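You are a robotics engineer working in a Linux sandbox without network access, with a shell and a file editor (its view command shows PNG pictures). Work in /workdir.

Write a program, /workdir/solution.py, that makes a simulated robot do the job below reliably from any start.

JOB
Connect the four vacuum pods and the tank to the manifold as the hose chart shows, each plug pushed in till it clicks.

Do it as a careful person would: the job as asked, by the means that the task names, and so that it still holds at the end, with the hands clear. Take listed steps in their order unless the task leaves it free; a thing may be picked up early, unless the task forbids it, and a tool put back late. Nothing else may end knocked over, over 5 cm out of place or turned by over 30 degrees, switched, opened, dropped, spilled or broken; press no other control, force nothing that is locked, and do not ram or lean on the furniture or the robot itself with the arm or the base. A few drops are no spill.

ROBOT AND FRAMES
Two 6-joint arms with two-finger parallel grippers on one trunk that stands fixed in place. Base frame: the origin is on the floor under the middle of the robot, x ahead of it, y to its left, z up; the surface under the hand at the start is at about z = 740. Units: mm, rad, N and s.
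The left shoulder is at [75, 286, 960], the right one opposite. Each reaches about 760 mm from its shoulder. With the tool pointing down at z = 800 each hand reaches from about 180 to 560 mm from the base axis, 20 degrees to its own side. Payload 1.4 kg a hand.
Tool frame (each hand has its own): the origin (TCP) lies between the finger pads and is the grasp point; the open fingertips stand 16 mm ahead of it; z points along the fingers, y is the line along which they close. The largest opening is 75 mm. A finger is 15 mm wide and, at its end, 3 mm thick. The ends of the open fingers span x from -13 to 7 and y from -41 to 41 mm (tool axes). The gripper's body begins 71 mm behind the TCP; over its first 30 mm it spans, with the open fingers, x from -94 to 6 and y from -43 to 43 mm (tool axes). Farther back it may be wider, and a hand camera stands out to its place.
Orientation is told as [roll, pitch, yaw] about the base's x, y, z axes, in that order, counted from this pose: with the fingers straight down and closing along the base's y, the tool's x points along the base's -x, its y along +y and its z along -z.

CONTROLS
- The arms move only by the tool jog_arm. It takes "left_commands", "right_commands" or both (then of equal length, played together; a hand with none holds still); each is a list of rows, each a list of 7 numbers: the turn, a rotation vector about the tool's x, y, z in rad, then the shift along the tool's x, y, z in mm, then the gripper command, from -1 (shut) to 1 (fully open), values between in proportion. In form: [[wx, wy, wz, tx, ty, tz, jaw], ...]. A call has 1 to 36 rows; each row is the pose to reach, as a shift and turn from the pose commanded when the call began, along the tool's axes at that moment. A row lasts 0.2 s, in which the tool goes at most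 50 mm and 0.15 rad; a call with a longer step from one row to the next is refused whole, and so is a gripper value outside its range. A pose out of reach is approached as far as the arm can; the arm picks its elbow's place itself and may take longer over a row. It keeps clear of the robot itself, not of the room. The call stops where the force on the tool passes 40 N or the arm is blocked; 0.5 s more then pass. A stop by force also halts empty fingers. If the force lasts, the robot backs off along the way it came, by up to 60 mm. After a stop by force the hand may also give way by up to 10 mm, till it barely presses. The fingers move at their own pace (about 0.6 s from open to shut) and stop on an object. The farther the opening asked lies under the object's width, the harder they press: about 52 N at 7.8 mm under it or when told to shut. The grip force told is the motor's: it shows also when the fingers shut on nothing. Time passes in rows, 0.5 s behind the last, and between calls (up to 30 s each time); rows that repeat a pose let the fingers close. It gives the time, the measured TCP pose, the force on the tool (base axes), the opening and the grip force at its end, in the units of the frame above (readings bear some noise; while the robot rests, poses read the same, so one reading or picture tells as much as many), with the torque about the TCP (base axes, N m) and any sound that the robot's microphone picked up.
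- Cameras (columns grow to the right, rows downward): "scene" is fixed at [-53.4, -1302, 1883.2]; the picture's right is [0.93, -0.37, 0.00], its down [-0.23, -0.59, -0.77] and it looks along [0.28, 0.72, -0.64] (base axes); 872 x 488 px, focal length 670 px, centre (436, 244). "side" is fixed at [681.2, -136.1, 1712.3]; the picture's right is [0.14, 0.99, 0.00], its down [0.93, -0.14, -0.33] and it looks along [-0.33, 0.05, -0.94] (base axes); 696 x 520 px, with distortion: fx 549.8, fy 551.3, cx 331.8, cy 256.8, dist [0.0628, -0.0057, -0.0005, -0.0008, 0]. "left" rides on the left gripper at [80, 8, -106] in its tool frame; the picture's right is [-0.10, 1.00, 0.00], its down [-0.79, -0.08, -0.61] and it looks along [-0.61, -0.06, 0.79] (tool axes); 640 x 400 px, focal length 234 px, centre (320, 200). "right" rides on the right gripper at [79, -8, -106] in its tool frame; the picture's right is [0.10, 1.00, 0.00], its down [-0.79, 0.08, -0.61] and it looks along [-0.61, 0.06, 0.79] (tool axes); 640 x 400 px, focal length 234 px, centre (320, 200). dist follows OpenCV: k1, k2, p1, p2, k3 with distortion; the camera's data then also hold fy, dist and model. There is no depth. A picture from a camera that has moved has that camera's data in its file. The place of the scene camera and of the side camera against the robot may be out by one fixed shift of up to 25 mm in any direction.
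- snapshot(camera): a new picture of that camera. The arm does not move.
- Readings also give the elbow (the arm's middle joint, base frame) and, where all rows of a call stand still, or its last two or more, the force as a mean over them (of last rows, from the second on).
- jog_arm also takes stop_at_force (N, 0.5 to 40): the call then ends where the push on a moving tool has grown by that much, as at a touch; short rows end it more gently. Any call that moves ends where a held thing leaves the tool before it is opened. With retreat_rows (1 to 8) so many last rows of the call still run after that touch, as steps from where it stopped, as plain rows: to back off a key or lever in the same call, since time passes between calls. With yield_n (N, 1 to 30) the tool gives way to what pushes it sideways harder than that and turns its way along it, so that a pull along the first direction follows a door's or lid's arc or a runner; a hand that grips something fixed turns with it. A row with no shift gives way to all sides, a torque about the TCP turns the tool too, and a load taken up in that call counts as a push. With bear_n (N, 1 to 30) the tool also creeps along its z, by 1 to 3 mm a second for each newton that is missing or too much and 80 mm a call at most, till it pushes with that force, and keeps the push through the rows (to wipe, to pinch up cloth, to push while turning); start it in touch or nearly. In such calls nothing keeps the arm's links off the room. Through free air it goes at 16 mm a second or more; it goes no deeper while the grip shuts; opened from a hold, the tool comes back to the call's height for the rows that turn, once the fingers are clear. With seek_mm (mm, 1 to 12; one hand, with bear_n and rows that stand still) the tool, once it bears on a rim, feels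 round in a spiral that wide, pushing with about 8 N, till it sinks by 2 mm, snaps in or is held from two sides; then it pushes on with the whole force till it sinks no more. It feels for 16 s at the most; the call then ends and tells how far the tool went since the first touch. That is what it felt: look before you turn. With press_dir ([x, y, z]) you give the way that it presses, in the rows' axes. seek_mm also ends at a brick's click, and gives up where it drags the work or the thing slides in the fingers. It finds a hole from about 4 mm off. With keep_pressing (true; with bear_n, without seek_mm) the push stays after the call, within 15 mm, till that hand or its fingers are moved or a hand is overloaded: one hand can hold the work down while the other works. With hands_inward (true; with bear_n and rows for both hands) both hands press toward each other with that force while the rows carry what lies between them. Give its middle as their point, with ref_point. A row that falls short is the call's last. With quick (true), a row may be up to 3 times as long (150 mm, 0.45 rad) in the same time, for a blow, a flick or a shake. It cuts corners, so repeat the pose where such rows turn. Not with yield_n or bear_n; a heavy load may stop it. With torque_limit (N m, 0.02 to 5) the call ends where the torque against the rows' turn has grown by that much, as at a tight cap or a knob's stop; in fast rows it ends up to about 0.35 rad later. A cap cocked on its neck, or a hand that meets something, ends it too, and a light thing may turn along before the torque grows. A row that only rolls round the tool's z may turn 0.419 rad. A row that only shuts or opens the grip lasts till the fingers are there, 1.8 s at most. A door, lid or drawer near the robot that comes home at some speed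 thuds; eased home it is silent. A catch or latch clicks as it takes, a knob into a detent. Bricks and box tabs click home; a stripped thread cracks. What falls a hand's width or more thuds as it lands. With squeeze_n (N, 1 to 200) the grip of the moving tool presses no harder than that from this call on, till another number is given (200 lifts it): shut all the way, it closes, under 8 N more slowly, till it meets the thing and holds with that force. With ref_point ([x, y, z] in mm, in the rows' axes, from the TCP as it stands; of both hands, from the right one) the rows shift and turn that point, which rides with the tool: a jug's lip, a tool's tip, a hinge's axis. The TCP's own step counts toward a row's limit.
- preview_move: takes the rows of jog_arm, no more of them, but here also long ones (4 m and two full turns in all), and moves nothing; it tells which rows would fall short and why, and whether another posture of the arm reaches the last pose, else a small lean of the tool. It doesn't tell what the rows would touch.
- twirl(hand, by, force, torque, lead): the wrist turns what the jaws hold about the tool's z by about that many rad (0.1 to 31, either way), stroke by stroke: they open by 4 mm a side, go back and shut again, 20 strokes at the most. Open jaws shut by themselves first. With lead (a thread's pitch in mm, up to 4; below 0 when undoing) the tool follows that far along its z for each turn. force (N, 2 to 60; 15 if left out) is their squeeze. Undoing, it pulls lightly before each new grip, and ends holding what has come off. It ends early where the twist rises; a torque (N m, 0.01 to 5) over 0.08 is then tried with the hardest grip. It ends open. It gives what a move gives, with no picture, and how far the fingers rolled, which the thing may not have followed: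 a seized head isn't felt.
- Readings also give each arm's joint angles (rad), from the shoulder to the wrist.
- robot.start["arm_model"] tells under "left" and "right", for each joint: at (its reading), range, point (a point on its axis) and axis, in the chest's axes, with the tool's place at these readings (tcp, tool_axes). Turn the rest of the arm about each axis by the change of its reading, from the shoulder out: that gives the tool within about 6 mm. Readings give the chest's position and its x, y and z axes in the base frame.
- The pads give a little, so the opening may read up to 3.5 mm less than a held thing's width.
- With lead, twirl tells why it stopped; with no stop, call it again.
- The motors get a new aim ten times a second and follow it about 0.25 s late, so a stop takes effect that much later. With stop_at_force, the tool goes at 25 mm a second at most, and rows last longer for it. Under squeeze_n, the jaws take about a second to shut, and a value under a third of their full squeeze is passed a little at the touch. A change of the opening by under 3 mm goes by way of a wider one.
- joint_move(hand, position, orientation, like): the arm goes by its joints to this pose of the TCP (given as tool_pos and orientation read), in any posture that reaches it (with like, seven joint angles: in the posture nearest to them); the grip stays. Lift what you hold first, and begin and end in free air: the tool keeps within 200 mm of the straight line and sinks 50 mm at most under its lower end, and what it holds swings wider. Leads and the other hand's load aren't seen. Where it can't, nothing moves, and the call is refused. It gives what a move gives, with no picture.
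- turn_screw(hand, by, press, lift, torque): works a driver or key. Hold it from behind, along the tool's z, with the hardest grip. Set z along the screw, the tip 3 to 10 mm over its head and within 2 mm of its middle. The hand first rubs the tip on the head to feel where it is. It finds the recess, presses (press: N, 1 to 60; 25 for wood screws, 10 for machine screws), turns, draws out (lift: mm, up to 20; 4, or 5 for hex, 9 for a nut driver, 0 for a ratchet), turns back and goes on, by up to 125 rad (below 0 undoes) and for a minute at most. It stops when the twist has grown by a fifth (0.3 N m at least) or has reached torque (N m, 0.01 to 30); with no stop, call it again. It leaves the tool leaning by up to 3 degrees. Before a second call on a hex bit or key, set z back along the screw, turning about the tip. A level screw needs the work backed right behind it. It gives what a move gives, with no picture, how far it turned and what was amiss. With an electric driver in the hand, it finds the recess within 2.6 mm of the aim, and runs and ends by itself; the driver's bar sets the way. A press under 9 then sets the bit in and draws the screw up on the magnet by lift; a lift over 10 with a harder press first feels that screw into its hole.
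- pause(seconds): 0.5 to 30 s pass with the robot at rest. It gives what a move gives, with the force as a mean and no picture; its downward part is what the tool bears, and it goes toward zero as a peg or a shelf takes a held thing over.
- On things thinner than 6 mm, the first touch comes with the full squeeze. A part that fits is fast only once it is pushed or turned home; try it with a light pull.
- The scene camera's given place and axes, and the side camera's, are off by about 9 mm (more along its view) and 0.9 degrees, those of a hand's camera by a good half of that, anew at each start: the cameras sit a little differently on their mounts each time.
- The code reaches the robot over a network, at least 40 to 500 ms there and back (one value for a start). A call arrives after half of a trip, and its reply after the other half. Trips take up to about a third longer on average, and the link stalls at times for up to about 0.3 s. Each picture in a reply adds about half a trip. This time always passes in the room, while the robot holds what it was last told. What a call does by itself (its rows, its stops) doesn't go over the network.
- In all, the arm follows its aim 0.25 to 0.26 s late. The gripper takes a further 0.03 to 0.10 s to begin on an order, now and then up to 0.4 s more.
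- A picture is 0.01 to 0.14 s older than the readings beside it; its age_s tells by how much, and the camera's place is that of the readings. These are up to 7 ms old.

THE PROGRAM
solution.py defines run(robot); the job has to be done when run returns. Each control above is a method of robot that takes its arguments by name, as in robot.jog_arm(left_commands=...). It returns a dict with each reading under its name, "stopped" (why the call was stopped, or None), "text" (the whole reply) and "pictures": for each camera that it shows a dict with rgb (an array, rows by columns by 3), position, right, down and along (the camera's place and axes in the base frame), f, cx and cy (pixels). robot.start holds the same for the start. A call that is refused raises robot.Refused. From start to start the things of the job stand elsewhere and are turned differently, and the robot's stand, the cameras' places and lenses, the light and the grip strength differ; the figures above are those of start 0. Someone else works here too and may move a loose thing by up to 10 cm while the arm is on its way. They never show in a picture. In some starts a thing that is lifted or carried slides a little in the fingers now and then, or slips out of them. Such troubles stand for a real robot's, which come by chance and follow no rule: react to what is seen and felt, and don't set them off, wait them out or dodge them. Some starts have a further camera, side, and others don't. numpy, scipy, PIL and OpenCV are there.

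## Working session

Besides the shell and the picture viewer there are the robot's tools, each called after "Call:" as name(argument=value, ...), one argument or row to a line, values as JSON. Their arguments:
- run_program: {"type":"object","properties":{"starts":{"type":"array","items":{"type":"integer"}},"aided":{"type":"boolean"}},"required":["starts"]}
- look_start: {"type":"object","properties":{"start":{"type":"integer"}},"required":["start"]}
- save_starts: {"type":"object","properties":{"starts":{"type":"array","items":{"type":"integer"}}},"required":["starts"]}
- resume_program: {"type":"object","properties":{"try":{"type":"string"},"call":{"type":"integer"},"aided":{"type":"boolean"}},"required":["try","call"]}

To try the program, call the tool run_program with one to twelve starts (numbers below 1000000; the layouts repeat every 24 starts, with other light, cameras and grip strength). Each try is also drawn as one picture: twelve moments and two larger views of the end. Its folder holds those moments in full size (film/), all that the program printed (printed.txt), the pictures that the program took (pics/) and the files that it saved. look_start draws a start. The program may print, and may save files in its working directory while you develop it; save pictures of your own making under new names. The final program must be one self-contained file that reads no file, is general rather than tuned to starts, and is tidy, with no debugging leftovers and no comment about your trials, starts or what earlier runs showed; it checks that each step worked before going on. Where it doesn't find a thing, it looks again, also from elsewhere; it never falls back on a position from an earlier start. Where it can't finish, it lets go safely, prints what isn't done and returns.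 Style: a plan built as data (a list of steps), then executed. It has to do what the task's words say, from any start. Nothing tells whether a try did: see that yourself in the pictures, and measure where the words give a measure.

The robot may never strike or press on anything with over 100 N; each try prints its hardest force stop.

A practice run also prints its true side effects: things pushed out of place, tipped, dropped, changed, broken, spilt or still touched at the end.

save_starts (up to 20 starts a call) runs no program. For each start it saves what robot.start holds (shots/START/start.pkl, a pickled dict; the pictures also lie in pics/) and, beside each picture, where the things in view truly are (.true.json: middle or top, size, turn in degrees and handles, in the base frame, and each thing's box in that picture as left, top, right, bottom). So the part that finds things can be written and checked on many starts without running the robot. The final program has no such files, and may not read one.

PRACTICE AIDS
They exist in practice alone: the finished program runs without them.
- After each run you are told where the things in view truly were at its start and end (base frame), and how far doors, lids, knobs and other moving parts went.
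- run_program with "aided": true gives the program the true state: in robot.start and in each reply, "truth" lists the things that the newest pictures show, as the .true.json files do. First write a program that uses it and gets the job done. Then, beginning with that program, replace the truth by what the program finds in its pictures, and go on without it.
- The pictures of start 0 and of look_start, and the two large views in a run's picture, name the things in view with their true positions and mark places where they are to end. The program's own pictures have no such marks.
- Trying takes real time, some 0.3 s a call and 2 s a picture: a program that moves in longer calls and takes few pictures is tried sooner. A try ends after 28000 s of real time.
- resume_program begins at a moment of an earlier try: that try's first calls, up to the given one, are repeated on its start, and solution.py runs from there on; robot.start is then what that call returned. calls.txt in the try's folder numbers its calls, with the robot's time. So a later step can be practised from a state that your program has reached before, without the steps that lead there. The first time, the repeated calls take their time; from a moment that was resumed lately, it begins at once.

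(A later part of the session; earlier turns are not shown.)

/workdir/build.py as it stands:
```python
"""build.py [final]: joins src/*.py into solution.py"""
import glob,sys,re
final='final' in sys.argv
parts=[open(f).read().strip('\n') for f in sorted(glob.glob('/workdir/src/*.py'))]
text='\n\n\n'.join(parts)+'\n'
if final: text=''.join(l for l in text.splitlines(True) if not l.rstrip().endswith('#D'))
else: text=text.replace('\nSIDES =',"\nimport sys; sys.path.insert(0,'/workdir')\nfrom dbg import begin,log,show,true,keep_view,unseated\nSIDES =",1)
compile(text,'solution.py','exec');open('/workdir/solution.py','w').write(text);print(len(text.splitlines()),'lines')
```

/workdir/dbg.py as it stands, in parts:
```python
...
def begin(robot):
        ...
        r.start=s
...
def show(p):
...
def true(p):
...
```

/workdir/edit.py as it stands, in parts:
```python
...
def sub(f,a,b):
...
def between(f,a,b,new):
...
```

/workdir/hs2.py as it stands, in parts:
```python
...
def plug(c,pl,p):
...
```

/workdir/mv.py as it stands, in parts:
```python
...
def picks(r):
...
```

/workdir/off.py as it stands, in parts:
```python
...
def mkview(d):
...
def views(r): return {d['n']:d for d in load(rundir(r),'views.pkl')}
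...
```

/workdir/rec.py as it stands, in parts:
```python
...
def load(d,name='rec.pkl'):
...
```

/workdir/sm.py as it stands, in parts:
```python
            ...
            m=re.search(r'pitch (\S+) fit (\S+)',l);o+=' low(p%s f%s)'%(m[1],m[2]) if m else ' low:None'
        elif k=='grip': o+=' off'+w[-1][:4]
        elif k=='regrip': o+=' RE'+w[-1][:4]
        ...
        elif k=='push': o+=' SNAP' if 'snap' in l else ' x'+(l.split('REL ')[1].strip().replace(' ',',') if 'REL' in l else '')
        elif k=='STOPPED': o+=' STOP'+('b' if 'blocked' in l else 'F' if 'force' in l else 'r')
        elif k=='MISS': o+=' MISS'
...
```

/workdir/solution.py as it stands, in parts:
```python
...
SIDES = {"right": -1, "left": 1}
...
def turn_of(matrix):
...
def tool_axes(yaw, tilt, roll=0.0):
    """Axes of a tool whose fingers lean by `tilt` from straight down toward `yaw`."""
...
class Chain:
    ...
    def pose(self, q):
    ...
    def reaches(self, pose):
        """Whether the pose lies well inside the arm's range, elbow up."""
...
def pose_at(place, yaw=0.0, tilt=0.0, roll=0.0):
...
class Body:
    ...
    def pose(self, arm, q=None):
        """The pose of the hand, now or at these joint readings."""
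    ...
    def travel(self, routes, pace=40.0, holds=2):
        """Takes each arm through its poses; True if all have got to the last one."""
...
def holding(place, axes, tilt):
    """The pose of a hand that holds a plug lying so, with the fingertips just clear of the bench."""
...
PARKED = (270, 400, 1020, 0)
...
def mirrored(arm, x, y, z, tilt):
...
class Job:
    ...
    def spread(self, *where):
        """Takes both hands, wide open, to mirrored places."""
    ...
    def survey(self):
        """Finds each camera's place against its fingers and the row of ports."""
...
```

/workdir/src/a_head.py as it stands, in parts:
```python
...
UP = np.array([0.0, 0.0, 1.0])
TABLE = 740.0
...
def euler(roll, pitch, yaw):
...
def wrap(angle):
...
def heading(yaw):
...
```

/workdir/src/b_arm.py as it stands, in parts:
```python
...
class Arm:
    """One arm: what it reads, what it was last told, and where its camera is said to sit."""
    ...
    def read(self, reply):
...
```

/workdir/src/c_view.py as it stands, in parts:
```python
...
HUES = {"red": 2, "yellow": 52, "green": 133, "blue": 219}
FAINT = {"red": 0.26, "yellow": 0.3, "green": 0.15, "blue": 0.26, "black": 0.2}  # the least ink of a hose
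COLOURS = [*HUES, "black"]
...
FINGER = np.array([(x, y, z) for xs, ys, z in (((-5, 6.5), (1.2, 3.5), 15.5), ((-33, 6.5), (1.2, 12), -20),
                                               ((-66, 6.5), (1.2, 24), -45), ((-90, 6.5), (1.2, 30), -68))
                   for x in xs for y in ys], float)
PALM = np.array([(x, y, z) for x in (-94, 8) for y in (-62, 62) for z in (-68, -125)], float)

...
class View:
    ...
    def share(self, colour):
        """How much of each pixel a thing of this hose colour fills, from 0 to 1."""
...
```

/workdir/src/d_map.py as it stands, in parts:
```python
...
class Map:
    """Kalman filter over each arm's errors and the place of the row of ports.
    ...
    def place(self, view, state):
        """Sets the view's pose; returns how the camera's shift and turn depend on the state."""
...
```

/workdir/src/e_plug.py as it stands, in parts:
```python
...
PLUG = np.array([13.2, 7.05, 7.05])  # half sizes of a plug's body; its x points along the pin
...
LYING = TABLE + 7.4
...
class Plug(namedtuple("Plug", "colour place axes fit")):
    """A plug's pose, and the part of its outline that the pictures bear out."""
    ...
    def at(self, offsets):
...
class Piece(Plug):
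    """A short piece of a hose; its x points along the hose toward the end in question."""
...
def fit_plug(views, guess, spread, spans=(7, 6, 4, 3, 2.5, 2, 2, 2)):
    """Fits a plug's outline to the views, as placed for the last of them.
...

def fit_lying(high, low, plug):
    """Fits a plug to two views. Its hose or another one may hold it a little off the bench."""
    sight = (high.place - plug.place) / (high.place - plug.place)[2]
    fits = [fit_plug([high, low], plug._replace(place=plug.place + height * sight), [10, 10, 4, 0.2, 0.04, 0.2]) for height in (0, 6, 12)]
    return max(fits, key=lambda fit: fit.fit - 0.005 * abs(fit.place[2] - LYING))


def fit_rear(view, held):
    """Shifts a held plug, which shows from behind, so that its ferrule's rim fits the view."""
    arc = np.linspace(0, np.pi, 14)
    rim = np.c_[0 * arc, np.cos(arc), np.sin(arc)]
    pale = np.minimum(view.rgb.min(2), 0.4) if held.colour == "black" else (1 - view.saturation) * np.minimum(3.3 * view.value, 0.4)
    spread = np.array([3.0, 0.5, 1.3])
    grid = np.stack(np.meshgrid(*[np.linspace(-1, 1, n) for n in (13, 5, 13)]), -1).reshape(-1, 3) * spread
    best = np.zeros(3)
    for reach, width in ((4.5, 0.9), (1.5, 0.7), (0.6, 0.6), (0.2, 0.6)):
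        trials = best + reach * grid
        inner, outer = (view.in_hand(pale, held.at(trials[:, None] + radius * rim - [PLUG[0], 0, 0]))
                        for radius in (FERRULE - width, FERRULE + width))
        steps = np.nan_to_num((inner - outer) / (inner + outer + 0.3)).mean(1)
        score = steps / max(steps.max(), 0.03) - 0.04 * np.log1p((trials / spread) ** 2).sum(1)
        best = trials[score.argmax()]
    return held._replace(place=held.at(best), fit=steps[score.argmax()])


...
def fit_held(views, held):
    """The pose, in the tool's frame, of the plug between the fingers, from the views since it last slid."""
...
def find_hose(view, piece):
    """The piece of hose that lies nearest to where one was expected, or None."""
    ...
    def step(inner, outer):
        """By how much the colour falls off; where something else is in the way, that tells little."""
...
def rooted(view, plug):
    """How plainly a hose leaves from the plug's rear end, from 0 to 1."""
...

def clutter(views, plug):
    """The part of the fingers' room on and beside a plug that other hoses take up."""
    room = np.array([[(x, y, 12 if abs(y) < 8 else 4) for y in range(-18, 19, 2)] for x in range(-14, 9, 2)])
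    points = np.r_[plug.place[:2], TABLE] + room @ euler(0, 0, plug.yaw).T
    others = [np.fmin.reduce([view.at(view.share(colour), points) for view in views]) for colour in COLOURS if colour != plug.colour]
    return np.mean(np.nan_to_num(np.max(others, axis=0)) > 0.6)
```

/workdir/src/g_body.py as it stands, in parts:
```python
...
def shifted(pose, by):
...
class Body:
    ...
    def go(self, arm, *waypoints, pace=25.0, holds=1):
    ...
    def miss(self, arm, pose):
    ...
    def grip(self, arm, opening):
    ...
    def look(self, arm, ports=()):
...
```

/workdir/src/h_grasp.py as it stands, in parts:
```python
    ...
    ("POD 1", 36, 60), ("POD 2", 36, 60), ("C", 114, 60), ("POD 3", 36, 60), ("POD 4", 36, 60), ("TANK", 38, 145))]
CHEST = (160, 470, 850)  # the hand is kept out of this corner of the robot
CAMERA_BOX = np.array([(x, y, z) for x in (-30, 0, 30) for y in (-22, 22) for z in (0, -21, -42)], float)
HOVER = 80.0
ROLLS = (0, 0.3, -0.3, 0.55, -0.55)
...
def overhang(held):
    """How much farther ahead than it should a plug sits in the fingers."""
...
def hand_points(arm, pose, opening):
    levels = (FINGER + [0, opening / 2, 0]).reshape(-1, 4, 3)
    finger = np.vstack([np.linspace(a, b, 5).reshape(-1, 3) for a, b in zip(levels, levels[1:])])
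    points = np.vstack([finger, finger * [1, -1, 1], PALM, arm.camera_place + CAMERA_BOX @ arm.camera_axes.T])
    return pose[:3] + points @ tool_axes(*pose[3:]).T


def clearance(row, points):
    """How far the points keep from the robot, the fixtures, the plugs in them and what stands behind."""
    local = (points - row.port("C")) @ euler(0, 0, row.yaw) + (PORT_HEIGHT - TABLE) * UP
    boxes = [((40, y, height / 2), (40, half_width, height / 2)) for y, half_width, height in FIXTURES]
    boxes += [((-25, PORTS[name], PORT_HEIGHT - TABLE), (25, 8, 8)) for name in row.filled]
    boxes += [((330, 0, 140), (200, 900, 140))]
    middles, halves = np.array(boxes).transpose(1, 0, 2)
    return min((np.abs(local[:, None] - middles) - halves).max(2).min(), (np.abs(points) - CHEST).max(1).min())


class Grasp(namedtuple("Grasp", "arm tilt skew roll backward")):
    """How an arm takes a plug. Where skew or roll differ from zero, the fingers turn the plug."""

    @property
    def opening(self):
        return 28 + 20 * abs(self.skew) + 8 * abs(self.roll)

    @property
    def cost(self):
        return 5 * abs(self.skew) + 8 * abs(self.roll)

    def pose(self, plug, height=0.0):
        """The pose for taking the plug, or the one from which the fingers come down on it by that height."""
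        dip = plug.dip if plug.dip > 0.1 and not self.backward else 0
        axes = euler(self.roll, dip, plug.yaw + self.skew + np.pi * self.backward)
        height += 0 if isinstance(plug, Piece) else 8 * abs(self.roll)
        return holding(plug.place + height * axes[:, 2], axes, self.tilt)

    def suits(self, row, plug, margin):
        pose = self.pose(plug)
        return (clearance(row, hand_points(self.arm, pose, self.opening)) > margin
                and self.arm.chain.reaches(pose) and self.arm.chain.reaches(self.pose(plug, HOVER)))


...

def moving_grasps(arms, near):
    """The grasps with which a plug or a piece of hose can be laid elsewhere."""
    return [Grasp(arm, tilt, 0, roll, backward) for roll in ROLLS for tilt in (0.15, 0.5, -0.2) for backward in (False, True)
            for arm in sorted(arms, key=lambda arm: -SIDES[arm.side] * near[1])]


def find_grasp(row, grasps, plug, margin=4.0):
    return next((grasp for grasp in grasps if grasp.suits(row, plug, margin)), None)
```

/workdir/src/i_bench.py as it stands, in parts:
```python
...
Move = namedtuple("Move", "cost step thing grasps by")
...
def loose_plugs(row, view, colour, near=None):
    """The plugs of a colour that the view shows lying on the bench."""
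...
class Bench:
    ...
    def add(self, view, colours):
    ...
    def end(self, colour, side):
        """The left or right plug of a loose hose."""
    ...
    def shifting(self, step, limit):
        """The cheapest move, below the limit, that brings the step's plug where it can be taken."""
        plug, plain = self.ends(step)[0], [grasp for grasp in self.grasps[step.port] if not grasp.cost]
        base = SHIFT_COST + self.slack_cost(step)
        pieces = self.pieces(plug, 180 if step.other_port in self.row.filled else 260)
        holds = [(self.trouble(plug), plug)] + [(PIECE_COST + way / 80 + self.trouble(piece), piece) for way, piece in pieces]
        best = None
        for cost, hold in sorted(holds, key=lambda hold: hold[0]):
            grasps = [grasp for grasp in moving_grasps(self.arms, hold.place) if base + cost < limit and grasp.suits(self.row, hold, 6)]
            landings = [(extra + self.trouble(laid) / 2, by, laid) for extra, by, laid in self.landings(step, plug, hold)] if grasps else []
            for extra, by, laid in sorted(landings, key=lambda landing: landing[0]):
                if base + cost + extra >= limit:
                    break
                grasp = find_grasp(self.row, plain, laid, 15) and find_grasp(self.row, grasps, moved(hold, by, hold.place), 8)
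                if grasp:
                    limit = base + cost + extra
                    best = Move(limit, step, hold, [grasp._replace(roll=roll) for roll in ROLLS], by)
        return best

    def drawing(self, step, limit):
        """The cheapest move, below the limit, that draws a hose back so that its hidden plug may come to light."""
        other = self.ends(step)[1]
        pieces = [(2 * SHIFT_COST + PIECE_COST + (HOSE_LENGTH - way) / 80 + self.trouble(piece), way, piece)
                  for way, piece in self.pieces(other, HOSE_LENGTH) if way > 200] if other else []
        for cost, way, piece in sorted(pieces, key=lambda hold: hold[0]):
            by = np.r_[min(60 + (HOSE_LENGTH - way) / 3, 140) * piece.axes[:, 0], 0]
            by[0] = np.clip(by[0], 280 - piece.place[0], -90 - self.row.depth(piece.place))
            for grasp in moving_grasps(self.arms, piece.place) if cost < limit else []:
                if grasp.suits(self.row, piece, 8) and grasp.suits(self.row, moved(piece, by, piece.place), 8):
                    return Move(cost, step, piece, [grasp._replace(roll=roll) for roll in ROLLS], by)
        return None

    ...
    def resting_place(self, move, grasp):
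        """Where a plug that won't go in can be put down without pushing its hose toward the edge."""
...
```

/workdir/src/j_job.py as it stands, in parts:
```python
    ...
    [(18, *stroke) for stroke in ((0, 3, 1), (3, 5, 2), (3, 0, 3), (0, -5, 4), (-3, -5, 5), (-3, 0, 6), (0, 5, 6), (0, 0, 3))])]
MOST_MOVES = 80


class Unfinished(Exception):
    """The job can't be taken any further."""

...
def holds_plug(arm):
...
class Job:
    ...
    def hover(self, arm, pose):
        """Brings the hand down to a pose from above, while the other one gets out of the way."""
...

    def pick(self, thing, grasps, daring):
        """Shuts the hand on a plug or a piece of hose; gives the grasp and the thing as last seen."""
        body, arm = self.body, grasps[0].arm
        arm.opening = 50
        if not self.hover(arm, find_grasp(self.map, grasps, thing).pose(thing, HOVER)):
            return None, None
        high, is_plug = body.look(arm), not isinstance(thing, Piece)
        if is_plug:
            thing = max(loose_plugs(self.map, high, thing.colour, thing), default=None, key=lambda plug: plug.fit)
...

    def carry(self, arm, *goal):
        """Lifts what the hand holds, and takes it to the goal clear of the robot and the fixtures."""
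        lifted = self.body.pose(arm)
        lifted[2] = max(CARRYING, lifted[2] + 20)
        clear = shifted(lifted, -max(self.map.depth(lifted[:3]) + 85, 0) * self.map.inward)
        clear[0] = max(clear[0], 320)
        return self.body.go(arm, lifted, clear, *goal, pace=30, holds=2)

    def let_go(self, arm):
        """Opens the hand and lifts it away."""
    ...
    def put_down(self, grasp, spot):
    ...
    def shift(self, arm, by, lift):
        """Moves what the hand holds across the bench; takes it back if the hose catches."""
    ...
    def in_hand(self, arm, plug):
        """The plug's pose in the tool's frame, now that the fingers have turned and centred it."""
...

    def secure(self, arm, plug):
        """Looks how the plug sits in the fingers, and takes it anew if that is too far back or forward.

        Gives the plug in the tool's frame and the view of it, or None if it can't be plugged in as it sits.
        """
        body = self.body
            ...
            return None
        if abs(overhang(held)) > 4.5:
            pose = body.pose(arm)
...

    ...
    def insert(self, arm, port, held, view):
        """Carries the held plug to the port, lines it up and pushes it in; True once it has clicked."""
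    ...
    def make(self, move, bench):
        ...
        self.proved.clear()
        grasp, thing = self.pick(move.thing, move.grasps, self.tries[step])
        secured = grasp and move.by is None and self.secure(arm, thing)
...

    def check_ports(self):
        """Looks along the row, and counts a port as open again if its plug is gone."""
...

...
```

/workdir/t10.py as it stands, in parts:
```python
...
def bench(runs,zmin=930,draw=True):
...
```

View /workdir/v/a.png

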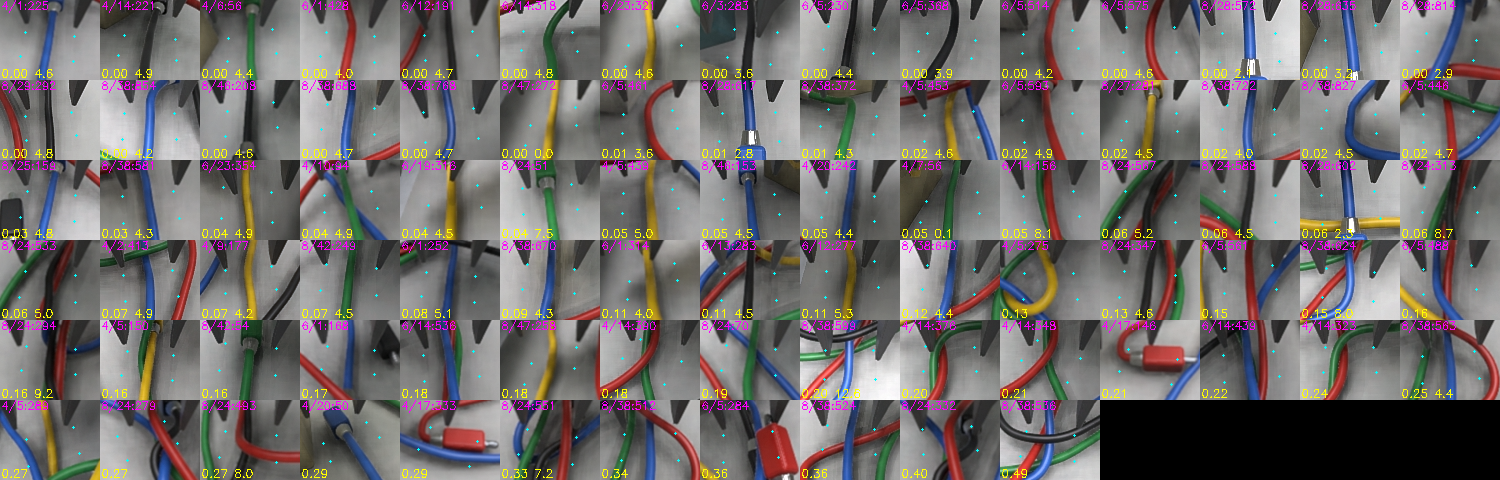

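```bash
cd /workdir; cat > t51.py <<'E'
from off import *
import pickle
def cl(views,plug,th):
    room = np.array([[(x, y, 12 if abs(y) < 8 else 4) for y in range(-18, 19, 2)] for x in range(-14, 9, 2)])
    points = np.r_[plug.place[:2], TABLE] + room @ euler(0, 0, plug.yaw).T
    others = [np.fmin.reduce([view.at(view.share(colour), points) for view in views])>(th if colour=='black' else .6) for colour in COLOURS if colour != plug.colour]
    return np.mean(np.any(others,axis=0))
for p in pickle.load(open('pieces.pkl','rb')):
    v=mkview(p['low']);t=Piece(*p['thing']);c=[cl([v],t,th) for th in(.6,.8,.9,.99)]
    if c[0]-c[3]>.025: print(p['id'],np.round(c,2))
P=pickle.load(open('lows.pkl','rb'));F={**pickle.load(open('lowfit0.pkl','rb')),**pickle.load(open('lowfit1.pkl','rb'))}
C=np.array([[cl([mkview(p['low'])],Plug(*F[p['id']][0]),th) for th in(.6,.8,.9,.99)] for p in P[::3] if p['a'][0]!='black' and Plug(*F[p['id']][0]).fit>.85])
print(np.percentile(C,[25,50,75,90],axis=0))
E
OMP_NUM_THREADS=1 python t51.py
```

```text
024/17:146 [0.21 0.11 0.09 0.06]
024/17:333 [0.29 0.27 0.26 0.25]
024/2:413 [0.07 0.06 0.03 0.00]
024/20:50 [0.29 0.17 0.13 0.09]
024/20:242 [0.05 0.03 0.01 0.00]
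024/5:150 [0.16 0.12 0.11 0.11]
024/5:275 [0.13 0.03 0.03 0.03]
024/5:289 [0.27 0.21 0.15 0.11]
024/5:439 [0.05 0.00 0.00 0.00]
024/7:56 [0.05 0.00 0.00 0.00]
024/9:177 [0.07 0.03 0.01 0.00]
026/1:168 [0.17 0.05 0.03 0.02]
026/1:252 [0.08 0.01 0.00 0.00]
026/1:314 [0.11 0.01 0.00 0.00]
026/12:277 [0.11 0.05 0.02 0.00]
026/14:439 [0.22 0.17 0.16 0.14]
026/14:536 [0.18 0.14 0.13 0.10]
026/19:316 [0.04 0.00 0.00 0.00]
026/23:354 [0.04 0.01 0.00 0.00]
026/5:561 [0.15 0.10 0.10 0.10]
028/24:51 [0.04 0.01 0.01 0.00]
028/24:70 [0.19 0.16 0.15 0.15]
028/24:332 [0.40 0.37 0.35 0.31]
028/38:512 [0.34 0.25 0.23 0.17]
028/38:524 [0.36 0.29 0.25 0.21]
028/38:536 [0.49 0.41 0.36 0.31]
028/38:563 [0.25 0.16 0.12 0.10]
028/38:581 [0.03 0.00 0.00 0.00]
028/38:599 [0.20 0.18 0.17 0.17]
028/38:640 [0.12 0.07 0.05 0.02]
028/38:670 [0.09 0.03 0.01 0.00]
028/42:54 [0.16 0.12 0.10 0.08]
028/42:249 [0.07 0.03 0.02 0.00]
028/46:153 [0.05 0.01 0.01 0.00]
028/47:258 [0.18 0.06 0.03 0.02]
[[0.02 0.00 0.00 0.00]
 [0.07 0.01 0.00 0.00]
 [0.11 0.05 0.03 0.01]
 [0.16 0.10 0.08 0.07]]
```

```bash
cd /workdir
python - <<'E'
from edit import *
between('e_plug','def fit_lying','def fit_rear','''def fit_lying(high, low, plug):
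    """Fits a plug to two views. Its hose or another one may hold it off the bench, all of it or its rear end."""
    sight = (high.place - plug.place) / (high.place - plug.place)[2]
    fits = []
    for height, dip in ((0, 0), (6, 0), (12, 0), (3, 0.2), (5, 0.35), (7, 0.5)):
        guess = plug._replace(place=plug.place + height * sight, axes=plug.axes @ euler(0, dip, 0))
        fit = fit_plug([high, low], guess, [10, 10, 4, 0.2, 0.04 + 0.1 * dip, 0.2])
        fits.append((fit.fit - 0.005 * abs(fit.place[2] - LYING - PLUG[0] * dip) - 0.08 * (dip > 0), fit))
    return max(fits, key=lambda fit: fit[0])[1]


''')
s=open('src/e_plug.py').read()
i=s.index('def clutter(')
s=s[:i]+'''def crowding(views, colour, points):
    """The part of the points at which all views show a hose of another colour; mere shadows don't count."""
    return np.any([np.fmin.reduce([view.at(view.share(other), points) for view in views]) > (0.85 if other == "black" else 0.6)
                   for other in COLOURS if other != colour], axis=0).mean()


def clutter(views, plug):
    """The part of the fingers' room on and beside a plug that other hoses take up."""
    room = np.array([[(x, y, 12 if abs(y) < 8 else 4) for y in range(-18, 19, 2)] for x in range(-14, 9, 2)])
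    return crowding(views, plug.colour, np.r_[plug.place[:2], TABLE] + room @ euler(0, 0, plug.yaw).T)


def snared(view, held):
    """Whether the top of a held plug fails to show, as when another hose is caught between the fingers."""
    top = held.at(np.array([[(x, y, PLUG[2]) for x in np.linspace(-12, 4, 7)] for y in np.linspace(-5.5, 5.5, 12)]))
    hue, saturation, value = cv2.split(cv2.cvtColor(np.nan_to_num(view.in_hand(view.rgb, top)), cv2.COLOR_RGB2HSV))
    if held.colour == "black":
        foreign = (saturation > 0.4) & (saturation * value > 0.05)
    else:
        astray = np.abs(wrap(np.radians(hue - HUES[held.colour])))
        foreign = saturation * np.cos(np.minimum(1.5 * astray, np.pi)) < 0.7 * FAINT[held.colour]
    return np.sort(foreign.mean(0))[2] > 0.3
'''
open('src/e_plug.py','w').write(s)
E
cat edit.py; cat > t46.py <<'E'
from off import *
import pickle,re,sys
P=pickle.load(open('grips.pkl','rb'))
print([p['id'][2:]+'+'*p['ok']+'P'*p['pop'] for p in P if snared(mkview(p['grip']),Plug(*p['held']))])
print('guess',[p['id'][2:]+'+'*p['ok']+'P'*p['pop'] for p in P if snared(mkview(p['grip']),Plug(*p['guess'])) and not snared(mkview(p['grip']),Plug(*p['held']))])
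E
OMP_NUM_THREADS=1 python t46.py
```

```text
def P(f): return f if '.' in f else f'/workdir/src/{f}.py'
def sub(f,a,b):
    f=P(f);s=open(f).read();assert s.count(a)==1,(f,a,s.count(a));open(f,'w').write(s.replace(a,b))
def between(f,a,b,new):
    f=P(f);s=open(f).read();i=s.index(a);j=s.index(b,i+1) if b else len(s);open(f,'w').write(s[:i]+new+s[j:])
['4/14:186+', '4/17:434+P', '4/4:326+', '4/8:157', '6/14:172+P', '6/14:347', '6/3:244+P', '6/5:614', '8/24:190', '8/27:109+', '8/27:220+P', '8/28:341+', '8/28:370P', '8/28:497', '8/28:653', '8/28:670', '8/28:724', '8/38:174P', '8/38:228+P', '8/38:300P', '8/38:737', '8/38:783', '8/38:869', '8/38:938']
guess ['4/5:88', '4/5:161+', '8/28:246', '8/28:270+P', '8/28:829+', '8/38:426']
```

```bash
cd /workdir; python - <<'E'
from edit import *
sub('e_plug',"return np.sort(foreign.mean(0))[2] > 0.3","return np.sort(foreign.mean(0))[2] > 0.2")
E
OMP_NUM_THREADS=1 python t46.py; cat > exp/edge.py <<'E'


def run(robot):
    import re,pickle
    robot=begin(robot)
    job=Job(robot);job.survey();body=job.body;out=[]
    job.spread(*PARKED)
    arm=job.arms[0]
    arm.opening=32
    body.travel({a:[pose_at([330,200*SIDES[a.side],900])] if a is arm else [mirrored(a,*PARKED)] for a in job.arms})
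    o,oa=arm.chain.pose(arm.aim)
    for y in(0,-120,-250,-400):
      for yaw in(0,30,-30,50,-50,90,-90):
        for tilt in(.15,0,-.2,-.4):
            xs=[260,230,*range(205,139,-5)]
            poses=[holding(np.array([x,y,LYING]),euler(0,0,np.radians(yaw)),tilt) for x in xs]
            poses=[np.r_[330,(y-200)/2,860,poses[0][3]/2,0,0]]+poses
            rows=[np.r_[turn_of(oa.T@tool_axes(*q[3:])),(q[:3]-o)@oa,-.15].tolist() for q in poses]
            try: r=robot.preview_move(right_commands=rows)['text']
            except robot.Refused as e: r='REF '+str(e)
            out.append((y,yaw,tilt,[0]+xs,[arm.chain.reaches(q) for q in poses],r))
    pickle.dump(out,open('edge.pkl','wb'))
E
python build.py; cat exp/edge.py >> solution.py; grep -n "class Rec" -A30 rec.py | head -50
```

```text
['4/14:186+', '4/17:434+P', '4/4:326+', '4/5:88', '4/8:157', '6/14:172+P', '6/14:347', '6/3:244+P', '6/5:614', '8/24:190', '8/27:109+', '8/27:220+P', '8/28:341+', '8/28:370P', '8/28:497', '8/28:653', '8/28:670', '8/28:724', '8/38:174P', '8/38:228+P', '8/38:300P', '8/38:737', '8/38:783', '8/38:869', '8/38:938']
guess ['4/20:367+', '4/5:161+', '6/19:48', '8/28:246', '8/28:270+P', '8/28:829+', '8/38:426']
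1588 lines
9:class Rec:
10-    def __init__(s,robot):
11-        s.r=robot;s.start=robot.start;s.Refused=robot.Refused;s.f=open('rec.pkl','wb');s.n=0;s.last=robot.start;s.t=0;s.truth=None
12-        pickle.dump(('start',{},pack(robot.start)),s.f);sys.stdout=open('log.txt','w',1)
13-    def __getattr__(s,name):
14-        def f(**kw):
15-            r=getattr(s.r,name)(**kw);s.n+=1;s.last=r;s.t=r.get('t',s.t);s.truth=r.get('truth',s.truth);pickle.dump((name,kw,pack(r,False)),s.f);s.f.flush()
16-            if r.get('heard'): print('%d %.0f'%(s.n,s.t),'HEARD',r['heard'])
17-            return r
18-        return f
19-def load(d,name='rec.pkl'):
20-    out=[];f=open(d+'/'+name,'rb')
21-    while True:
22-        try: out.append(pickle.load(f))
23-        except Exception: return out
```

Call:
run_program(
  starts=[47],
  aided=true,
)

```text
start 47: the program ran to its end; ended at 30 s after 123 calls; force stops 0; side effects: none; picture: runs/029_start47/film.png
truly, at the start (base frame, mm): red hose middle [288.0, -16.0, 744.0]; red hose plug middle [261.0, 244.0, 747.0], turned 98.0 degrees; red hose plug middle [315.0, -277.0, 747.0], turned 91.0 degrees; yellow hose middle [200.0, 57.0, 744.0]; yellow hose plug middle [213.0, 318.0, 747.0], turned 10.0 degrees; yellow hose plug middle [186.0, -205.0, 747.0], turned 144.0 degrees; green hose middle [378.0, 106.0, 744.0]; green hose plug middle [370.0, 368.0, 747.0], turned 132.0 degrees; green hose plug middle [386.0, -156.0, 747.0], turned 62.0 degrees; blue hose middle [312.0, 212.0, 744.0]; blue hose plug middle [300.0, 473.0, 747.0], turned 54.0 degrees; blue hose plug middle [324.0, -50.0, 747.0], turned 118.0 degrees; black hose middle [236.0, 172.0, 744.0]; black hose plug middle [225.0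, 434.0, 747.0], turned 130.0 degrees; black hose plug middle [247.0, -89.0, 747.0], turned 65.0 degrees; hose chart middle [634.0, 139.0, 873.0], turned -83.0 degrees
truly, at the end (base frame, mm): red hose middle [288.0, -16.0, 744.0]; red hose plug middle [261.0, 244.0, 747.0], turned 98.0 degrees; red hose plug middle [315.0, -277.0, 747.0], turned 91.0 degrees; yellow hose middle [200.0, 57.0, 744.0]; yellow hose plug middle [213.0, 318.0, 747.0], turned 10.0 degrees; yellow hose plug middle [186.0, -205.0, 747.0], turned 144.0 degrees; green hose middle [378.0, 106.0, 744.0]; green hose plug middle [370.0, 368.0, 747.0], turned 132.0 degrees; green hose plug middle [386.0, -156.0, 747.0], turned 62.0 degrees; blue hose middle [312.0, 212.0, 744.0]; blue hose plug middle [300.0, 473.0, 747.0], turned 54.0 degrees; blue hose plug middle [324.0, -50.0, 747.0], turned 118.0 degrees; black hose middle [236.0, 172.0, 744.0]; black hose plug middle [225.0, 434.0, 747.0], turned 130.0 degrees; black hose plug middle [247.0, -89.0, 747.0], turned 65.0 degrees; fitting pack middle [680.0, -270.0, 760.0], turned -88.0 degrees
```

```bash
cd /workdir; python - <<'E'
import pickle,re
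d=pickle.load(open('runs/029_start47/edge.pkl','rb'))
print(d[0][-1]);print(d[20][-1])
rows={}
for y,yaw,tilt,xs,re_,r in d:
    m=re.search(r'row ([\d, ]+?) \(row \d+: (.*?)[;)]',r)
    if m:
        bad=[int(k) for k in m[1].split(',')];x=xs[bad[0]-1];s='%d%s'%(x,'J' if 'joint' in m[2] else 'S' if 'itself' in m[2] or 'robot' in m[2] else '?')
        if len(bad)<len(xs)-bad[0]+1: s+='~'
    else: s='ok' if 'REF' not in r else 'REF'
    mine=[x for x,k in zip(xs[1:],re_[1:]) if not k]
    rows.setdefault((y,tilt),[]).append('%4d:%-6s(%3d)'%(yaw,s,max(mine,default=0)))
for k,v in rows.items(): print(k,' '.join(v))
print(set(re.sub(r'[\d.]+','#',r[-1].split('(',1)[-1])[:90] for r in d))
E
```

```text
right hand would fall short: row 2, 3, 4, 5, 6, 7, 8, 9, 10, 11, 12, 13, 14, 15, 16, 17 (row 2: the arm would meet the robot's body; short by 15.0 mm and 0.017 rad; no clear posture reaches the last pose from here)
right hand would fall short: row 5, 6, 7, 8, 9, 10, 11, 12, 13, 14, 15, 16, 17 (row 5: the arm would meet the robot's body; short by 7.0 mm and 0.0 rad; no clear posture reaches the last pose from here)
(0, 0.15)    0:260S  (  0)   30:260S  (  0)  -30:260S  (  0)   50:230S  (  0)  -50:230S  (200)   90:200S  (  0)  -90:260J  (260)
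(0, 0)    0:165S  (  0)   30:185S  (  0)  -30:185S  (  0)   50:195S  (  0)  -50:190S  (170)   90:200S  (  0)  -90:260J  (260)
(0, -0.2)    0:155S  (  0)   30:170S  (  0)  -30:170S  (  0)   50:185S  (  0)  -50:180S  (  0)   90:200S  (  0)  -90:260J  (260)
(0, -0.4)    0:140S  (  0)   30:160S  (  0)  -30:160S  (  0)   50:175S  (  0)  -50:175S  (  0)   90:200S  (  0)  -90:260J  (260)
(-120, 0.15)    0:260S  (  0)   30:260S  (  0)  -30:260S  (  0)   50:230S  (  0)  -50:230S  (  0)   90:200S  (  0)  -90:260J  (260)
(-120, 0)    0:165S  (  0)   30:185S  (  0)  -30:185S  (  0)   50:195S  (  0)  -50:190S  (  0)   90:200S  (  0)  -90:260J  (260)
(-120, -0.2)    0:155S  (  0)   30:170S  (  0)  -30:170S  (  0)   50:185S  (  0)  -50:180S  (  0)   90:200S  (  0)  -90:230J  (260)
(-120, -0.4)    0:145S  (  0)   30:160S  (  0)  -30:160S  (  0)   50:175S  (  0)  -50:175S  (  0)   90:200S  (  0)  -90:200S  (230)
(-250, 0.15)    0:260S  (190)   30:260S  (190)  -30:260S  (195)   50:230S  (195)  -50:230S  (195)   90:200S  (195)  -90:200S  (200)
(-250, 0)    0:200S  (155)   30:185S  (150)  -30:185S  (165)   50:195S  (155)  -50:190S  (180)   90:200S  (175)  -90:200S  (205)
(-250, -0.2)    0:160S  (  0)   30:170S  (  0)  -30:170S  (  0)   50:185S  (  0)  -50:180S  (145)   90:200S  (  0)  -90:200S  (205)
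(-250, -0.4)    0:145S  (  0)   30:160S  (  0)  -30:160S  (  0)   50:175S  (  0)  -50:175S  (  0)   90:200S  (  0)  -90:200S  (185)
(-400, 0.15)    0:260S  (160)   30:195S  (165)  -30:260S  (160)   50:200S  (165)  -50:230S  (160)   90:205J  (260)  -90:200S  (160)
(-400, 0)    0:175S  (  0)   30:185S  (145)  -30:185S  (  0)   50:195S  (165)  -50:190S  (  0)   90:200S  (195)  -90:200S  (  0)
(-400, -0.2)    0:155S  (  0)   30:170S  (  0)  -30:170S  (  0)   50:185S  (145)  -50:180S  (  0)   90:200S  (205)  -90:200S  (  0)
(-400, -0.4)    0:140S  (  0)   30:160S  (  0)  -30:160S  (  0)   50:175S  (  0)  -50:170S  (  0)   90:200S  (205)  -90:200S  (  0)
{"row #: the arm would meet the robot's body; short by # mm and # rad; no clear posture reac", 'row #: joint # at its end (# is at the shoulder); short by # mm and # rad; no clear postur'}
```

```bash
cd /workdir; python - <<'E'
from edit import *
sub('c_view',"PALM = np.array([(x, y, z) for x in (-94, 8) for y in (-62, 62) for z in (-68, -125)], float)",
 "PALM = np.array([(x, y * half, z) for x in (-94, 8) for y in (-1, 1) for half, z in ((45, -68), (62, -105), (62, -125))], float)")
sub('h_grasp',"CHEST = (160, 470, 850)","CHEST = (160, 470, 846)")
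between('h_grasp','def moving_grasps','def find_grasp','''def moving_grasps(arms, thing):
    """The grasps with which a plug or a piece of hose can be laid elsewhere; the last ones are for those near the robot."""
    ways = [(tilt, 0, roll) for roll in ROLLS for tilt in (0.15, 0.5, -0.2)]
    if isinstance(thing, Piece):
        ways = ways[:3] + [(tilt, side * skew, 0) for tilt, skew in ((-0.2, 0.7), (-0.4, 0.7), (-0.4, 1.1)) for side in (-1, 1)]
    arms = sorted(arms, key=lambda arm: -SIDES[arm.side] * thing.place[1])
    return [Grasp(arm, *way, backward) for way in ways for backward in (False, True) for arm in arms]


''')
sub('h_grasp',"        height += 0 if isinstance(plug, Piece) else 8 * abs(self.roll)\n        return holding(plug.place + height * axes[:, 2], axes, self.tilt)",
 "        return holding(plug.place + (height + 8 * abs(self.roll)) * axes[:, 2], axes, self.tilt)")
sub('i_bench',"moving_grasps(self.arms, hold.place) if base","moving_grasps(self.arms, hold) if base")
sub('i_bench',"best = Move(limit, step, hold, [grasp._replace(roll=roll) for roll in ROLLS], by)","best = Move(limit, step, hold, [grasp] + moving_grasps([grasp.arm], hold), by)")
sub('i_bench',"moving_grasps(self.arms, piece.place) if cost","moving_grasps(self.arms, piece) if cost")
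sub('i_bench',"return Move(cost, step, piece, [grasp._replace(roll=roll) for roll in ROLLS], by)","return Move(cost, step, piece, [grasp] + moving_grasps([grasp.arm], piece), by)")
E
python build.py; cat > t52.py <<'E'
from off import *
import pickle
st=pickle.load(open('shots/23/start.pkl','rb'));arms=[Arm(st,s) for s in SIDES];m=Map();m.state[36:38]=420,125
for K in(Piece,Plug):
  for y in(0,120,250,400):
    o=[]
    for x in range(160,226,5):
        p=K('red',np.array([x,y,LYING]),euler(0,0,np.pi/2),1);g=find_grasp(m,moving_grasps(arms,p),p,6)
        o.append('%d:%s'%(x,'-' if not g else '%s%.1f/%.1f/%.1f%s'%(g.arm.side[0],g.tilt,g.skew,g.roll,'b'*g.backward)))
    print(K.__name__,y,' '.join(o))
E
python t52.py
```

```text
1590 lines
Piece 0 160:- 165:- 170:- 175:- 180:- 185:r-0.4/-1.1/0.0 190:r-0.4/-0.7/0.0 195:r-0.4/-0.7/0.0 200:r-0.2/-0.7/0.0 205:r-0.2/-0.7/0.0 210:r-0.2/-0.7/0.0 215:r0.1/0.0/0.0 220:r0.1/0.0/0.0 225:r0.1/0.0/0.0
Piece 120 160:- 165:- 170:- 175:- 180:- 185:l-0.4/-1.1/0.0 190:l-0.4/-0.7/0.0 195:l-0.4/-0.7/0.0 200:l-0.2/-0.7/0.0 205:l-0.2/-0.7/0.0 210:l-0.2/-0.7/0.0 215:r0.1/0.0/0.0 220:r0.1/0.0/0.0 225:r0.1/0.0/0.0
Piece 250 160:- 165:- 170:- 175:- 180:- 185:l-0.4/-1.1/0.0 190:l-0.4/-0.7/0.0 195:l-0.4/-0.7/0.0 200:l-0.2/-0.7/0.0 205:l-0.2/-0.7/0.0 210:l-0.2/-0.7/0.0 215:l0.1/0.0/0.0 220:l0.1/0.0/0.0 225:l0.1/0.0/0.0
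Piece 400 160:- 165:- 170:- 175:- 180:- 185:l-0.4/-1.1/0.0 190:l-0.4/-0.7/0.0 195:l-0.4/-0.7/0.0 200:l-0.2/-0.7/0.0 205:l-0.2/-0.7/0.0 210:l-0.2/-0.7/0.0 215:l0.1/0.0/0.0 220:l0.1/0.0/0.0 225:l0.1/0.0/0.0
Plug 0 160:- 165:- 170:- 175:- 180:- 185:r0.1/0.0/0.6 190:r0.1/0.0/0.3 195:r0.1/0.0/0.3 200:r0.1/0.0/0.3 205:r0.1/0.0/0.3 210:r0.1/0.0/0.3 215:r0.1/0.0/0.0 220:r0.1/0.0/0.0 225:r0.1/0.0/0.0
Plug 120 160:- 165:- 170:- 175:- 180:- 185:r0.5/0.0/0.6 190:r0.1/0.0/0.3 195:r0.1/0.0/0.3 200:r0.1/0.0/0.3 205:r0.1/0.0/0.3 210:r0.1/0.0/0.3 215:r0.1/0.0/0.0 220:r0.1/0.0/0.0 225:r0.1/0.0/0.0
Plug 250 160:- 165:- 170:- 175:- 180:- 185:l0.1/0.0/0.6 190:l0.1/0.0/0.3 195:l0.1/0.0/0.3 200:l0.1/0.0/0.3 205:l0.1/0.0/0.3 210:l0.1/0.0/0.3 215:l0.1/0.0/0.0 220:l0.1/0.0/0.0 225:l0.1/0.0/0.0
Plug 400 160:- 165:- 170:- 175:- 180:- 185:l0.1/0.0/0.6 190:l0.1/0.0/0.3 195:l0.1/0.0/0.3 200:l0.1/0.0/0.3 205:l0.1/0.0/0.3 210:l0.1/0.0/0.3 215:l0.1/0.0/0.0 220:l0.1/0.0/0.0 225:l0.1/0.0/0.0
```

```bash
cd /workdir; python - <<'E'
from edit import *
sub('h_grasp',"CHEST = (160, 470, 846)","CHEST = (157, 470, 846)")
sub('h_grasp',"    levels = (FINGER + [0, opening / 2, 0]).reshape(-1, 4, 3)\n","    levels = np.minimum(FINGER + [0, opening / 2, 0], [np.inf, PALM[:, 1].max(where=PALM[:, 2] > -100, initial=0), np.inf]).reshape(-1, 4, 3)\n")
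sub('h_grasp',"np.minimum(FINGER + [0, opening / 2, 0], [np.inf, PALM[:, 1].max(where=PALM[:, 2] > -100, initial=0), np.inf])","np.minimum(FINGER + [0, opening / 2, 0], [np.inf, PALM_HALF_WIDTH, np.inf])")
sub('c_view',"PALM = np.array([(x, y * half, z) for x in (-94, 8) for y in (-1, 1) for half, z in ((45, -68), (62, -105), (62, -125))], float)",
 "PALM_HALF_WIDTH = 44\nPALM = np.array([(x, y * half, z) for x in (-94, 7) for y in (-1, 1) for half, z in ((PALM_HALF_WIDTH, -68), (62, -105), (62, -125))], float)")
E
python t52.py | cut -c1-200
```

```text
Piece 0 160:- 165:- 170:- 175:- 180:r-0.4/-1.1/0.0 185:r-0.4/-0.7/0.0 190:r-0.4/-0.7/0.0 195:r-0.2/-0.7/0.0 200:r-0.2/-0.7/0.0 205:r-0.2/-0.7/0.0 210:r0.1/0.0/0.0 215:r0.1/0.0/0.0 220:r0.1/0.0/0.0 225
Piece 120 160:- 165:- 170:- 175:- 180:l-0.4/-1.1/0.0 185:l-0.4/-0.7/0.0 190:l-0.4/-0.7/0.0 195:l-0.2/-0.7/0.0 200:l-0.2/-0.7/0.0 205:l-0.2/-0.7/0.0 210:r0.1/0.0/0.0 215:r0.1/0.0/0.0 220:r0.1/0.0/0.0 2
Piece 250 160:- 165:- 170:- 175:- 180:l-0.4/-1.1/0.0 185:l-0.4/-0.7/0.0 190:l-0.4/-0.7/0.0 195:l-0.2/-0.7/0.0 200:l-0.2/-0.7/0.0 205:l-0.2/-0.7/0.0 210:l0.1/0.0/0.0 215:l0.1/0.0/0.0 220:l0.1/0.0/0.0 2
Piece 400 160:- 165:- 170:- 175:- 180:l-0.4/-1.1/0.0 185:l-0.4/-0.7/0.0 190:l-0.4/-0.7/0.0 195:l-0.2/-0.7/0.0 200:l-0.2/-0.7/0.0 205:l-0.2/-0.7/0.0 210:l0.1/0.0/0.0 215:l0.1/0.0/0.0 220:l0.1/0.0/0.0 2
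Plug 0 160:- 165:- 170:- 175:- 180:- 185:r0.1/0.0/0.3 190:r0.1/0.0/0.3 195:r0.1/0.0/0.3 200:r0.1/0.0/0.3 205:r0.1/0.0/0.3 210:r0.1/0.0/0.0 215:r0.1/0.0/0.0 220:r0.1/0.0/0.0 225:r0.1/0.0/0.0
Plug 120 160:- 165:- 170:- 175:- 180:- 185:r0.1/0.0/0.3 190:r0.1/0.0/0.3 195:r0.1/0.0/0.3 200:r0.1/0.0/0.3 205:r0.1/0.0/0.3 210:r0.1/0.0/0.0 215:r0.1/0.0/0.0 220:r0.1/0.0/0.0 225:r0.1/0.0/0.0
Plug 250 160:- 165:- 170:- 175:- 180:- 185:l0.1/0.0/0.3 190:l0.1/0.0/0.3 195:l0.1/0.0/0.3 200:l0.1/0.0/0.3 205:l0.1/0.0/0.3 210:l0.1/0.0/0.0 215:l0.1/0.0/0.0 220:l0.1/0.0/0.0 225:l0.1/0.0/0.0
Plug 400 160:- 165:- 170:- 175:- 180:- 185:l0.1/0.0/0.3 190:l0.1/0.0/0.3 195:l0.1/0.0/0.3 200:l0.1/0.0/0.3 205:l0.1/0.0/0.3 210:l0.1/0.0/0.0 215:l0.1/0.0/0.0 220:l0.1/0.0/0.0 225:l0.1/0.0/0.0
```

```bash
cd /workdir; python - <<'E'
from edit import *
sub('h_grasp',"CHEST = (157, 470, 846)  # the hand is kept out of this corner of the robot","CHEST = [((0, 0, 810), (157, 470, 36)), ((0, 0, 750), (138, 470, 50))]  # middles and half sizes; the upper part juts out")
between('h_grasp',"    middles, halves = np.array(boxes)","class Grasp",'''    return min(distance_to(boxes, local), distance_to(CHEST, points))


''')
sub('h_grasp',"def clearance(row, points):",'''def distance_to(boxes, points):
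    middles, halves = np.array(boxes).transpose(1, 0, 2)
    return (np.abs(points[:, None] - middles) - halves).max(2).min()


def clearance(row, points):''')

# sweep and snare
between('j_job',"    def pick(self, thing, grasps, daring):","    def carry(",'''    def brush(self, grasp, plug, view, sense):
        """Comes down beside a plug with shut fingers and brushes over it, so that a hose on top of it stays outside them.

        With sense 1 the fingers come from the side that looks clearer, with -1 from the other.
        """
        body, arm = self.body, grasp.arm
        high, low = grasp.pose(plug, 45), grasp.pose(plug, 15.5)
        ahead, left = heading(low[3]), heading(low[3] + np.pi / 2)
        room = np.array([[x * ahead + 16 * UP + y * left for y in range(0, 27, 2)] for x in range(-18, 7, 2)])
        crowds = {side: crowding([view], plug.colour, plug.place + room - (1 - side) * 13 * left) for side in (-1, 1)}
        aside = 22 * sense * min(crowds, key=crowds.get) * left
        log("brush", crowds, sense, aside)  #D
        if clearance(self.map, hand_points(arm, shifted(low, aside), grasp.opening)) < 2:
            return True
        if not body.go(arm, high):
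            return False
        body.grip(arm, 0)
        if not body.go(arm, shifted(high, aside), shifted(low, aside), holds=2):
            return False
        body.grip(arm, grasp.opening - 10)
        return body.go(arm, low)

    def pick(self, thing, grasps, daring, brushing):
        """Shuts the hand on a plug or a piece of hose; gives the grasp and the thing as last seen, or None."""
        body, arm = self.body, grasps[0].arm
        arm.opening = 50
        grasp = find_grasp(self.map, grasps, thing, margin=0)
        if not (grasp and self.hover(arm, grasp.pose(thing, HOVER))):
            return None
        high, is_plug = body.look(arm), not isinstance(thing, Piece)
        if is_plug:
            thing = max(loose_plugs(self.map, high, thing.colour, thing), default=None, key=lambda plug: plug.fit)
        else:
            thing = find_hose(high, thing)
        grasp = thing and find_grasp(self.map, grasps, thing, margin=0)
        log("high", show(thing), grasp and grasp[1:])  #D
        if not grasp:
            return None
        arm.opening = grasp.opening
        if not body.go(arm, grasp.pose(thing, 60), grasp.pose(thing, 28), holds=2):
            return None
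        low = body.look(arm)
        thing = fit_lying(high, low, thing) if is_plug else find_hose(low, thing)
        log("low", show(thing), thing and clutter([low], thing), thing and true(thing))  #D
        if not thing or thing.fit < 0.4 or not is_plug and clutter([low], thing) > 0.06 + 0.025 * daring:
            return None
        if brushing and not self.brush(grasp, thing, low, brushing) or not body.go(arm, grasp.pose(thing, 8)):
            return None
        # The fingers are narrowed, so that their tips come down between the thing and a hose beside it.
        body.grip(arm, grasp.opening - 10)
        if not body.go(arm, grasp.pose(thing)):
            return None
        log("down", body.miss(arm, grasp.pose(thing)), true(thing))  #D
        body.grip(arm, 0)
        log("gap", arm.gap)  #D
        return grasp, thing

    def take(self, move):
        """Gets the move's thing, and nothing else, between the fingers; gives a Hold, or None."""
        arm, thing, tries = move.grasps[0].arm, move.thing, self.tries[move.step]
        for brushing in (0, 1, -1):
            if brushing:
                self.let_go(arm)
            picked = self.pick(thing, move.grasps, tries, brushing)
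            if not picked:
                return None
            grasp, thing = picked
            if isinstance(thing, Piece):
                return Hold(grasp, thing, None, None) if 2 < arm.gap < 6.6 else None
            if holds_plug(arm):
                view = self.body.look(arm)
                held = self.in_hand(arm, thing)
                held = fit_held([view], held) if move.by is None else held
                log("grip", show(self.in_hand(arm, thing)), "->", show(held), "SNARED" * bool(snared(view, held)), overhang(held))  #D
                if tries > PATIENCE or not snared(view, held):
                    return Hold(grasp, thing, held, view)
            elif arm.gap < 2:
                return None
        return None

''')
between('j_job',"    def secure(self, arm, plug):","        if abs(overhang(held)) > 4.5:",'''    def secure(self, arm, held, view):
        """Takes the plug anew if it sits too far back or forward in the fingers.

        Gives the plug in the tool's frame and the view of it, or None if it can't be plugged in as it sits.
        """
        body = self.body
        if rooted(view, held._replace(place=view.tool_place + view.tool_axes @ held.place, axes=view.tool_axes @ held.axes)) < 0.3:
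            log("STOPPED unrooted")  #D
            return None
''')
between('j_job',"        grasp, thing = self.pick(move.thing","    def check_ports",'''        hold = self.take(move)
        secured = hold and move.by is None and self.secure(arm, hold.held, hold.view)
        if hold and move.by is not None:
            forward = move.by[:3] @ hold.thing.axes[:, 0] >= 0
            self.shift(arm, move.by, 14 if not forward else 70 if hold.held and self.map.filled else 45)
        elif not secured:
            self.failures.append(move.thing)
        elif self.insert(arm, step.port, *secured):
            self.map.filled.add(step.port)
            self.proved.add(step.port)
        elif holds_plug(arm):
            plain = hold.grasp._replace(skew=0, roll=0)
            self.put_down(plain, bench.resting_place(move, plain))
        self.let_go(arm)
        log("RESULT", step.port, bool(hold), step.port in self.map.filled)  #D

''')
sub('j_job',"MOST_MOVES = 80\n",'''MOST_MOVES = 80
PATIENCE = 6  # moves for one step after which a plug is carried even if another hose seems to be caught with it
# What a hand has taken: the thing as it lay, and for a plug its pose in the tool's frame and the view that shows it.
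Hold = namedtuple("Hold", "grasp thing held view")
''')
sub('sm.py',"elif k=='grip': o+=' off'+w[-1][:4]","elif k=='grip': o+=' off'+w[-1][:4]+' SNARED'*('SNARED' in l)\n        elif k=='brush': o+=' BRUSH'")
sub('sm.py',"o+=' STOP'+('b' if","o+=' STOP'+('u' if 'unrooted' in l else 'b' if")
E
python t52.py | cut -c1-200; python build.py; python names.py
```

```text
Piece 0 160:- 165:- 170:- 175:r-0.4/-1.1/0.0 180:r-0.4/-1.1/0.0 185:r-0.4/-0.7/0.0 190:r-0.4/-0.7/0.0 195:r-0.2/-0.7/0.0 200:r-0.2/-0.7/0.0 205:r-0.2/-0.7/0.0 210:r0.1/0.0/0.0 215:r0.1/0.0/0.0 220:r0.
Piece 120 160:- 165:- 170:- 175:l-0.4/-1.1/0.0 180:l-0.4/-1.1/0.0 185:l-0.4/-0.7/0.0 190:l-0.4/-0.7/0.0 195:l-0.2/-0.7/0.0 200:l-0.2/-0.7/0.0 205:l-0.2/-0.7/0.0 210:r0.1/0.0/0.0 215:r0.1/0.0/0.0 220:r
Piece 250 160:- 165:- 170:- 175:l-0.4/-1.1/0.0 180:l-0.4/-1.1/0.0 185:l-0.4/-0.7/0.0 190:l-0.4/-0.7/0.0 195:l-0.2/-0.7/0.0 200:l-0.2/-0.7/0.0 205:l-0.2/-0.7/0.0 210:l0.1/0.0/0.0 215:l0.1/0.0/0.0 220:l
Piece 400 160:- 165:- 170:- 175:l-0.4/-1.1/0.0 180:l-0.4/-1.1/0.0 185:l-0.4/-0.7/0.0 190:l-0.4/-0.7/0.0 195:l-0.2/-0.7/0.0 200:l-0.2/-0.7/0.0 205:l-0.2/-0.7/0.0 210:l0.1/0.0/0.0 215:l0.1/0.0/0.0 220:l
Plug 0 160:- 165:- 170:- 175:- 180:r0.1/0.0/0.6 185:r0.1/0.0/0.3 190:r0.1/0.0/0.3 195:r0.1/0.0/0.3 200:r0.1/0.0/0.3 205:r0.1/0.0/0.3 210:r0.1/0.0/0.0 215:r0.1/0.0/0.0 220:r0.1/0.0/0.0 225:r0.1/0.0/0.0
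Plug 120 160:- 165:- 170:- 175:- 180:r0.1/0.0/0.6 185:r0.1/0.0/0.3 190:r0.1/0.0/0.3 195:r0.1/0.0/0.3 200:r0.1/0.0/0.3 205:r0.1/0.0/0.3 210:r0.1/0.0/0.0 215:r0.1/0.0/0.0 220:r0.1/0.0/0.0 225:r0.1/0.0/0
Plug 250 160:- 165:- 170:- 175:- 180:l0.1/0.0/0.6 185:l0.1/0.0/0.3 190:l0.1/0.0/0.3 195:l0.1/0.0/0.3 200:l0.1/0.0/0.3 205:l0.1/0.0/0.3 210:l0.1/0.0/0.0 215:l0.1/0.0/0.0 220:l0.1/0.0/0.0 225:l0.1/0.0/0
Plug 400 160:- 165:- 170:- 175:- 180:l0.1/0.0/0.6 185:l0.1/0.0/0.3 190:l0.1/0.0/0.3 195:l0.1/0.0/0.3 200:l0.1/0.0/0.3 205:l0.1/0.0/0.3 210:l0.1/0.0/0.0 215:l0.1/0.0/0.0 220:l0.1/0.0/0.0 225:l0.1/0.0/0
1642 lines
undefined set() unused set()
```

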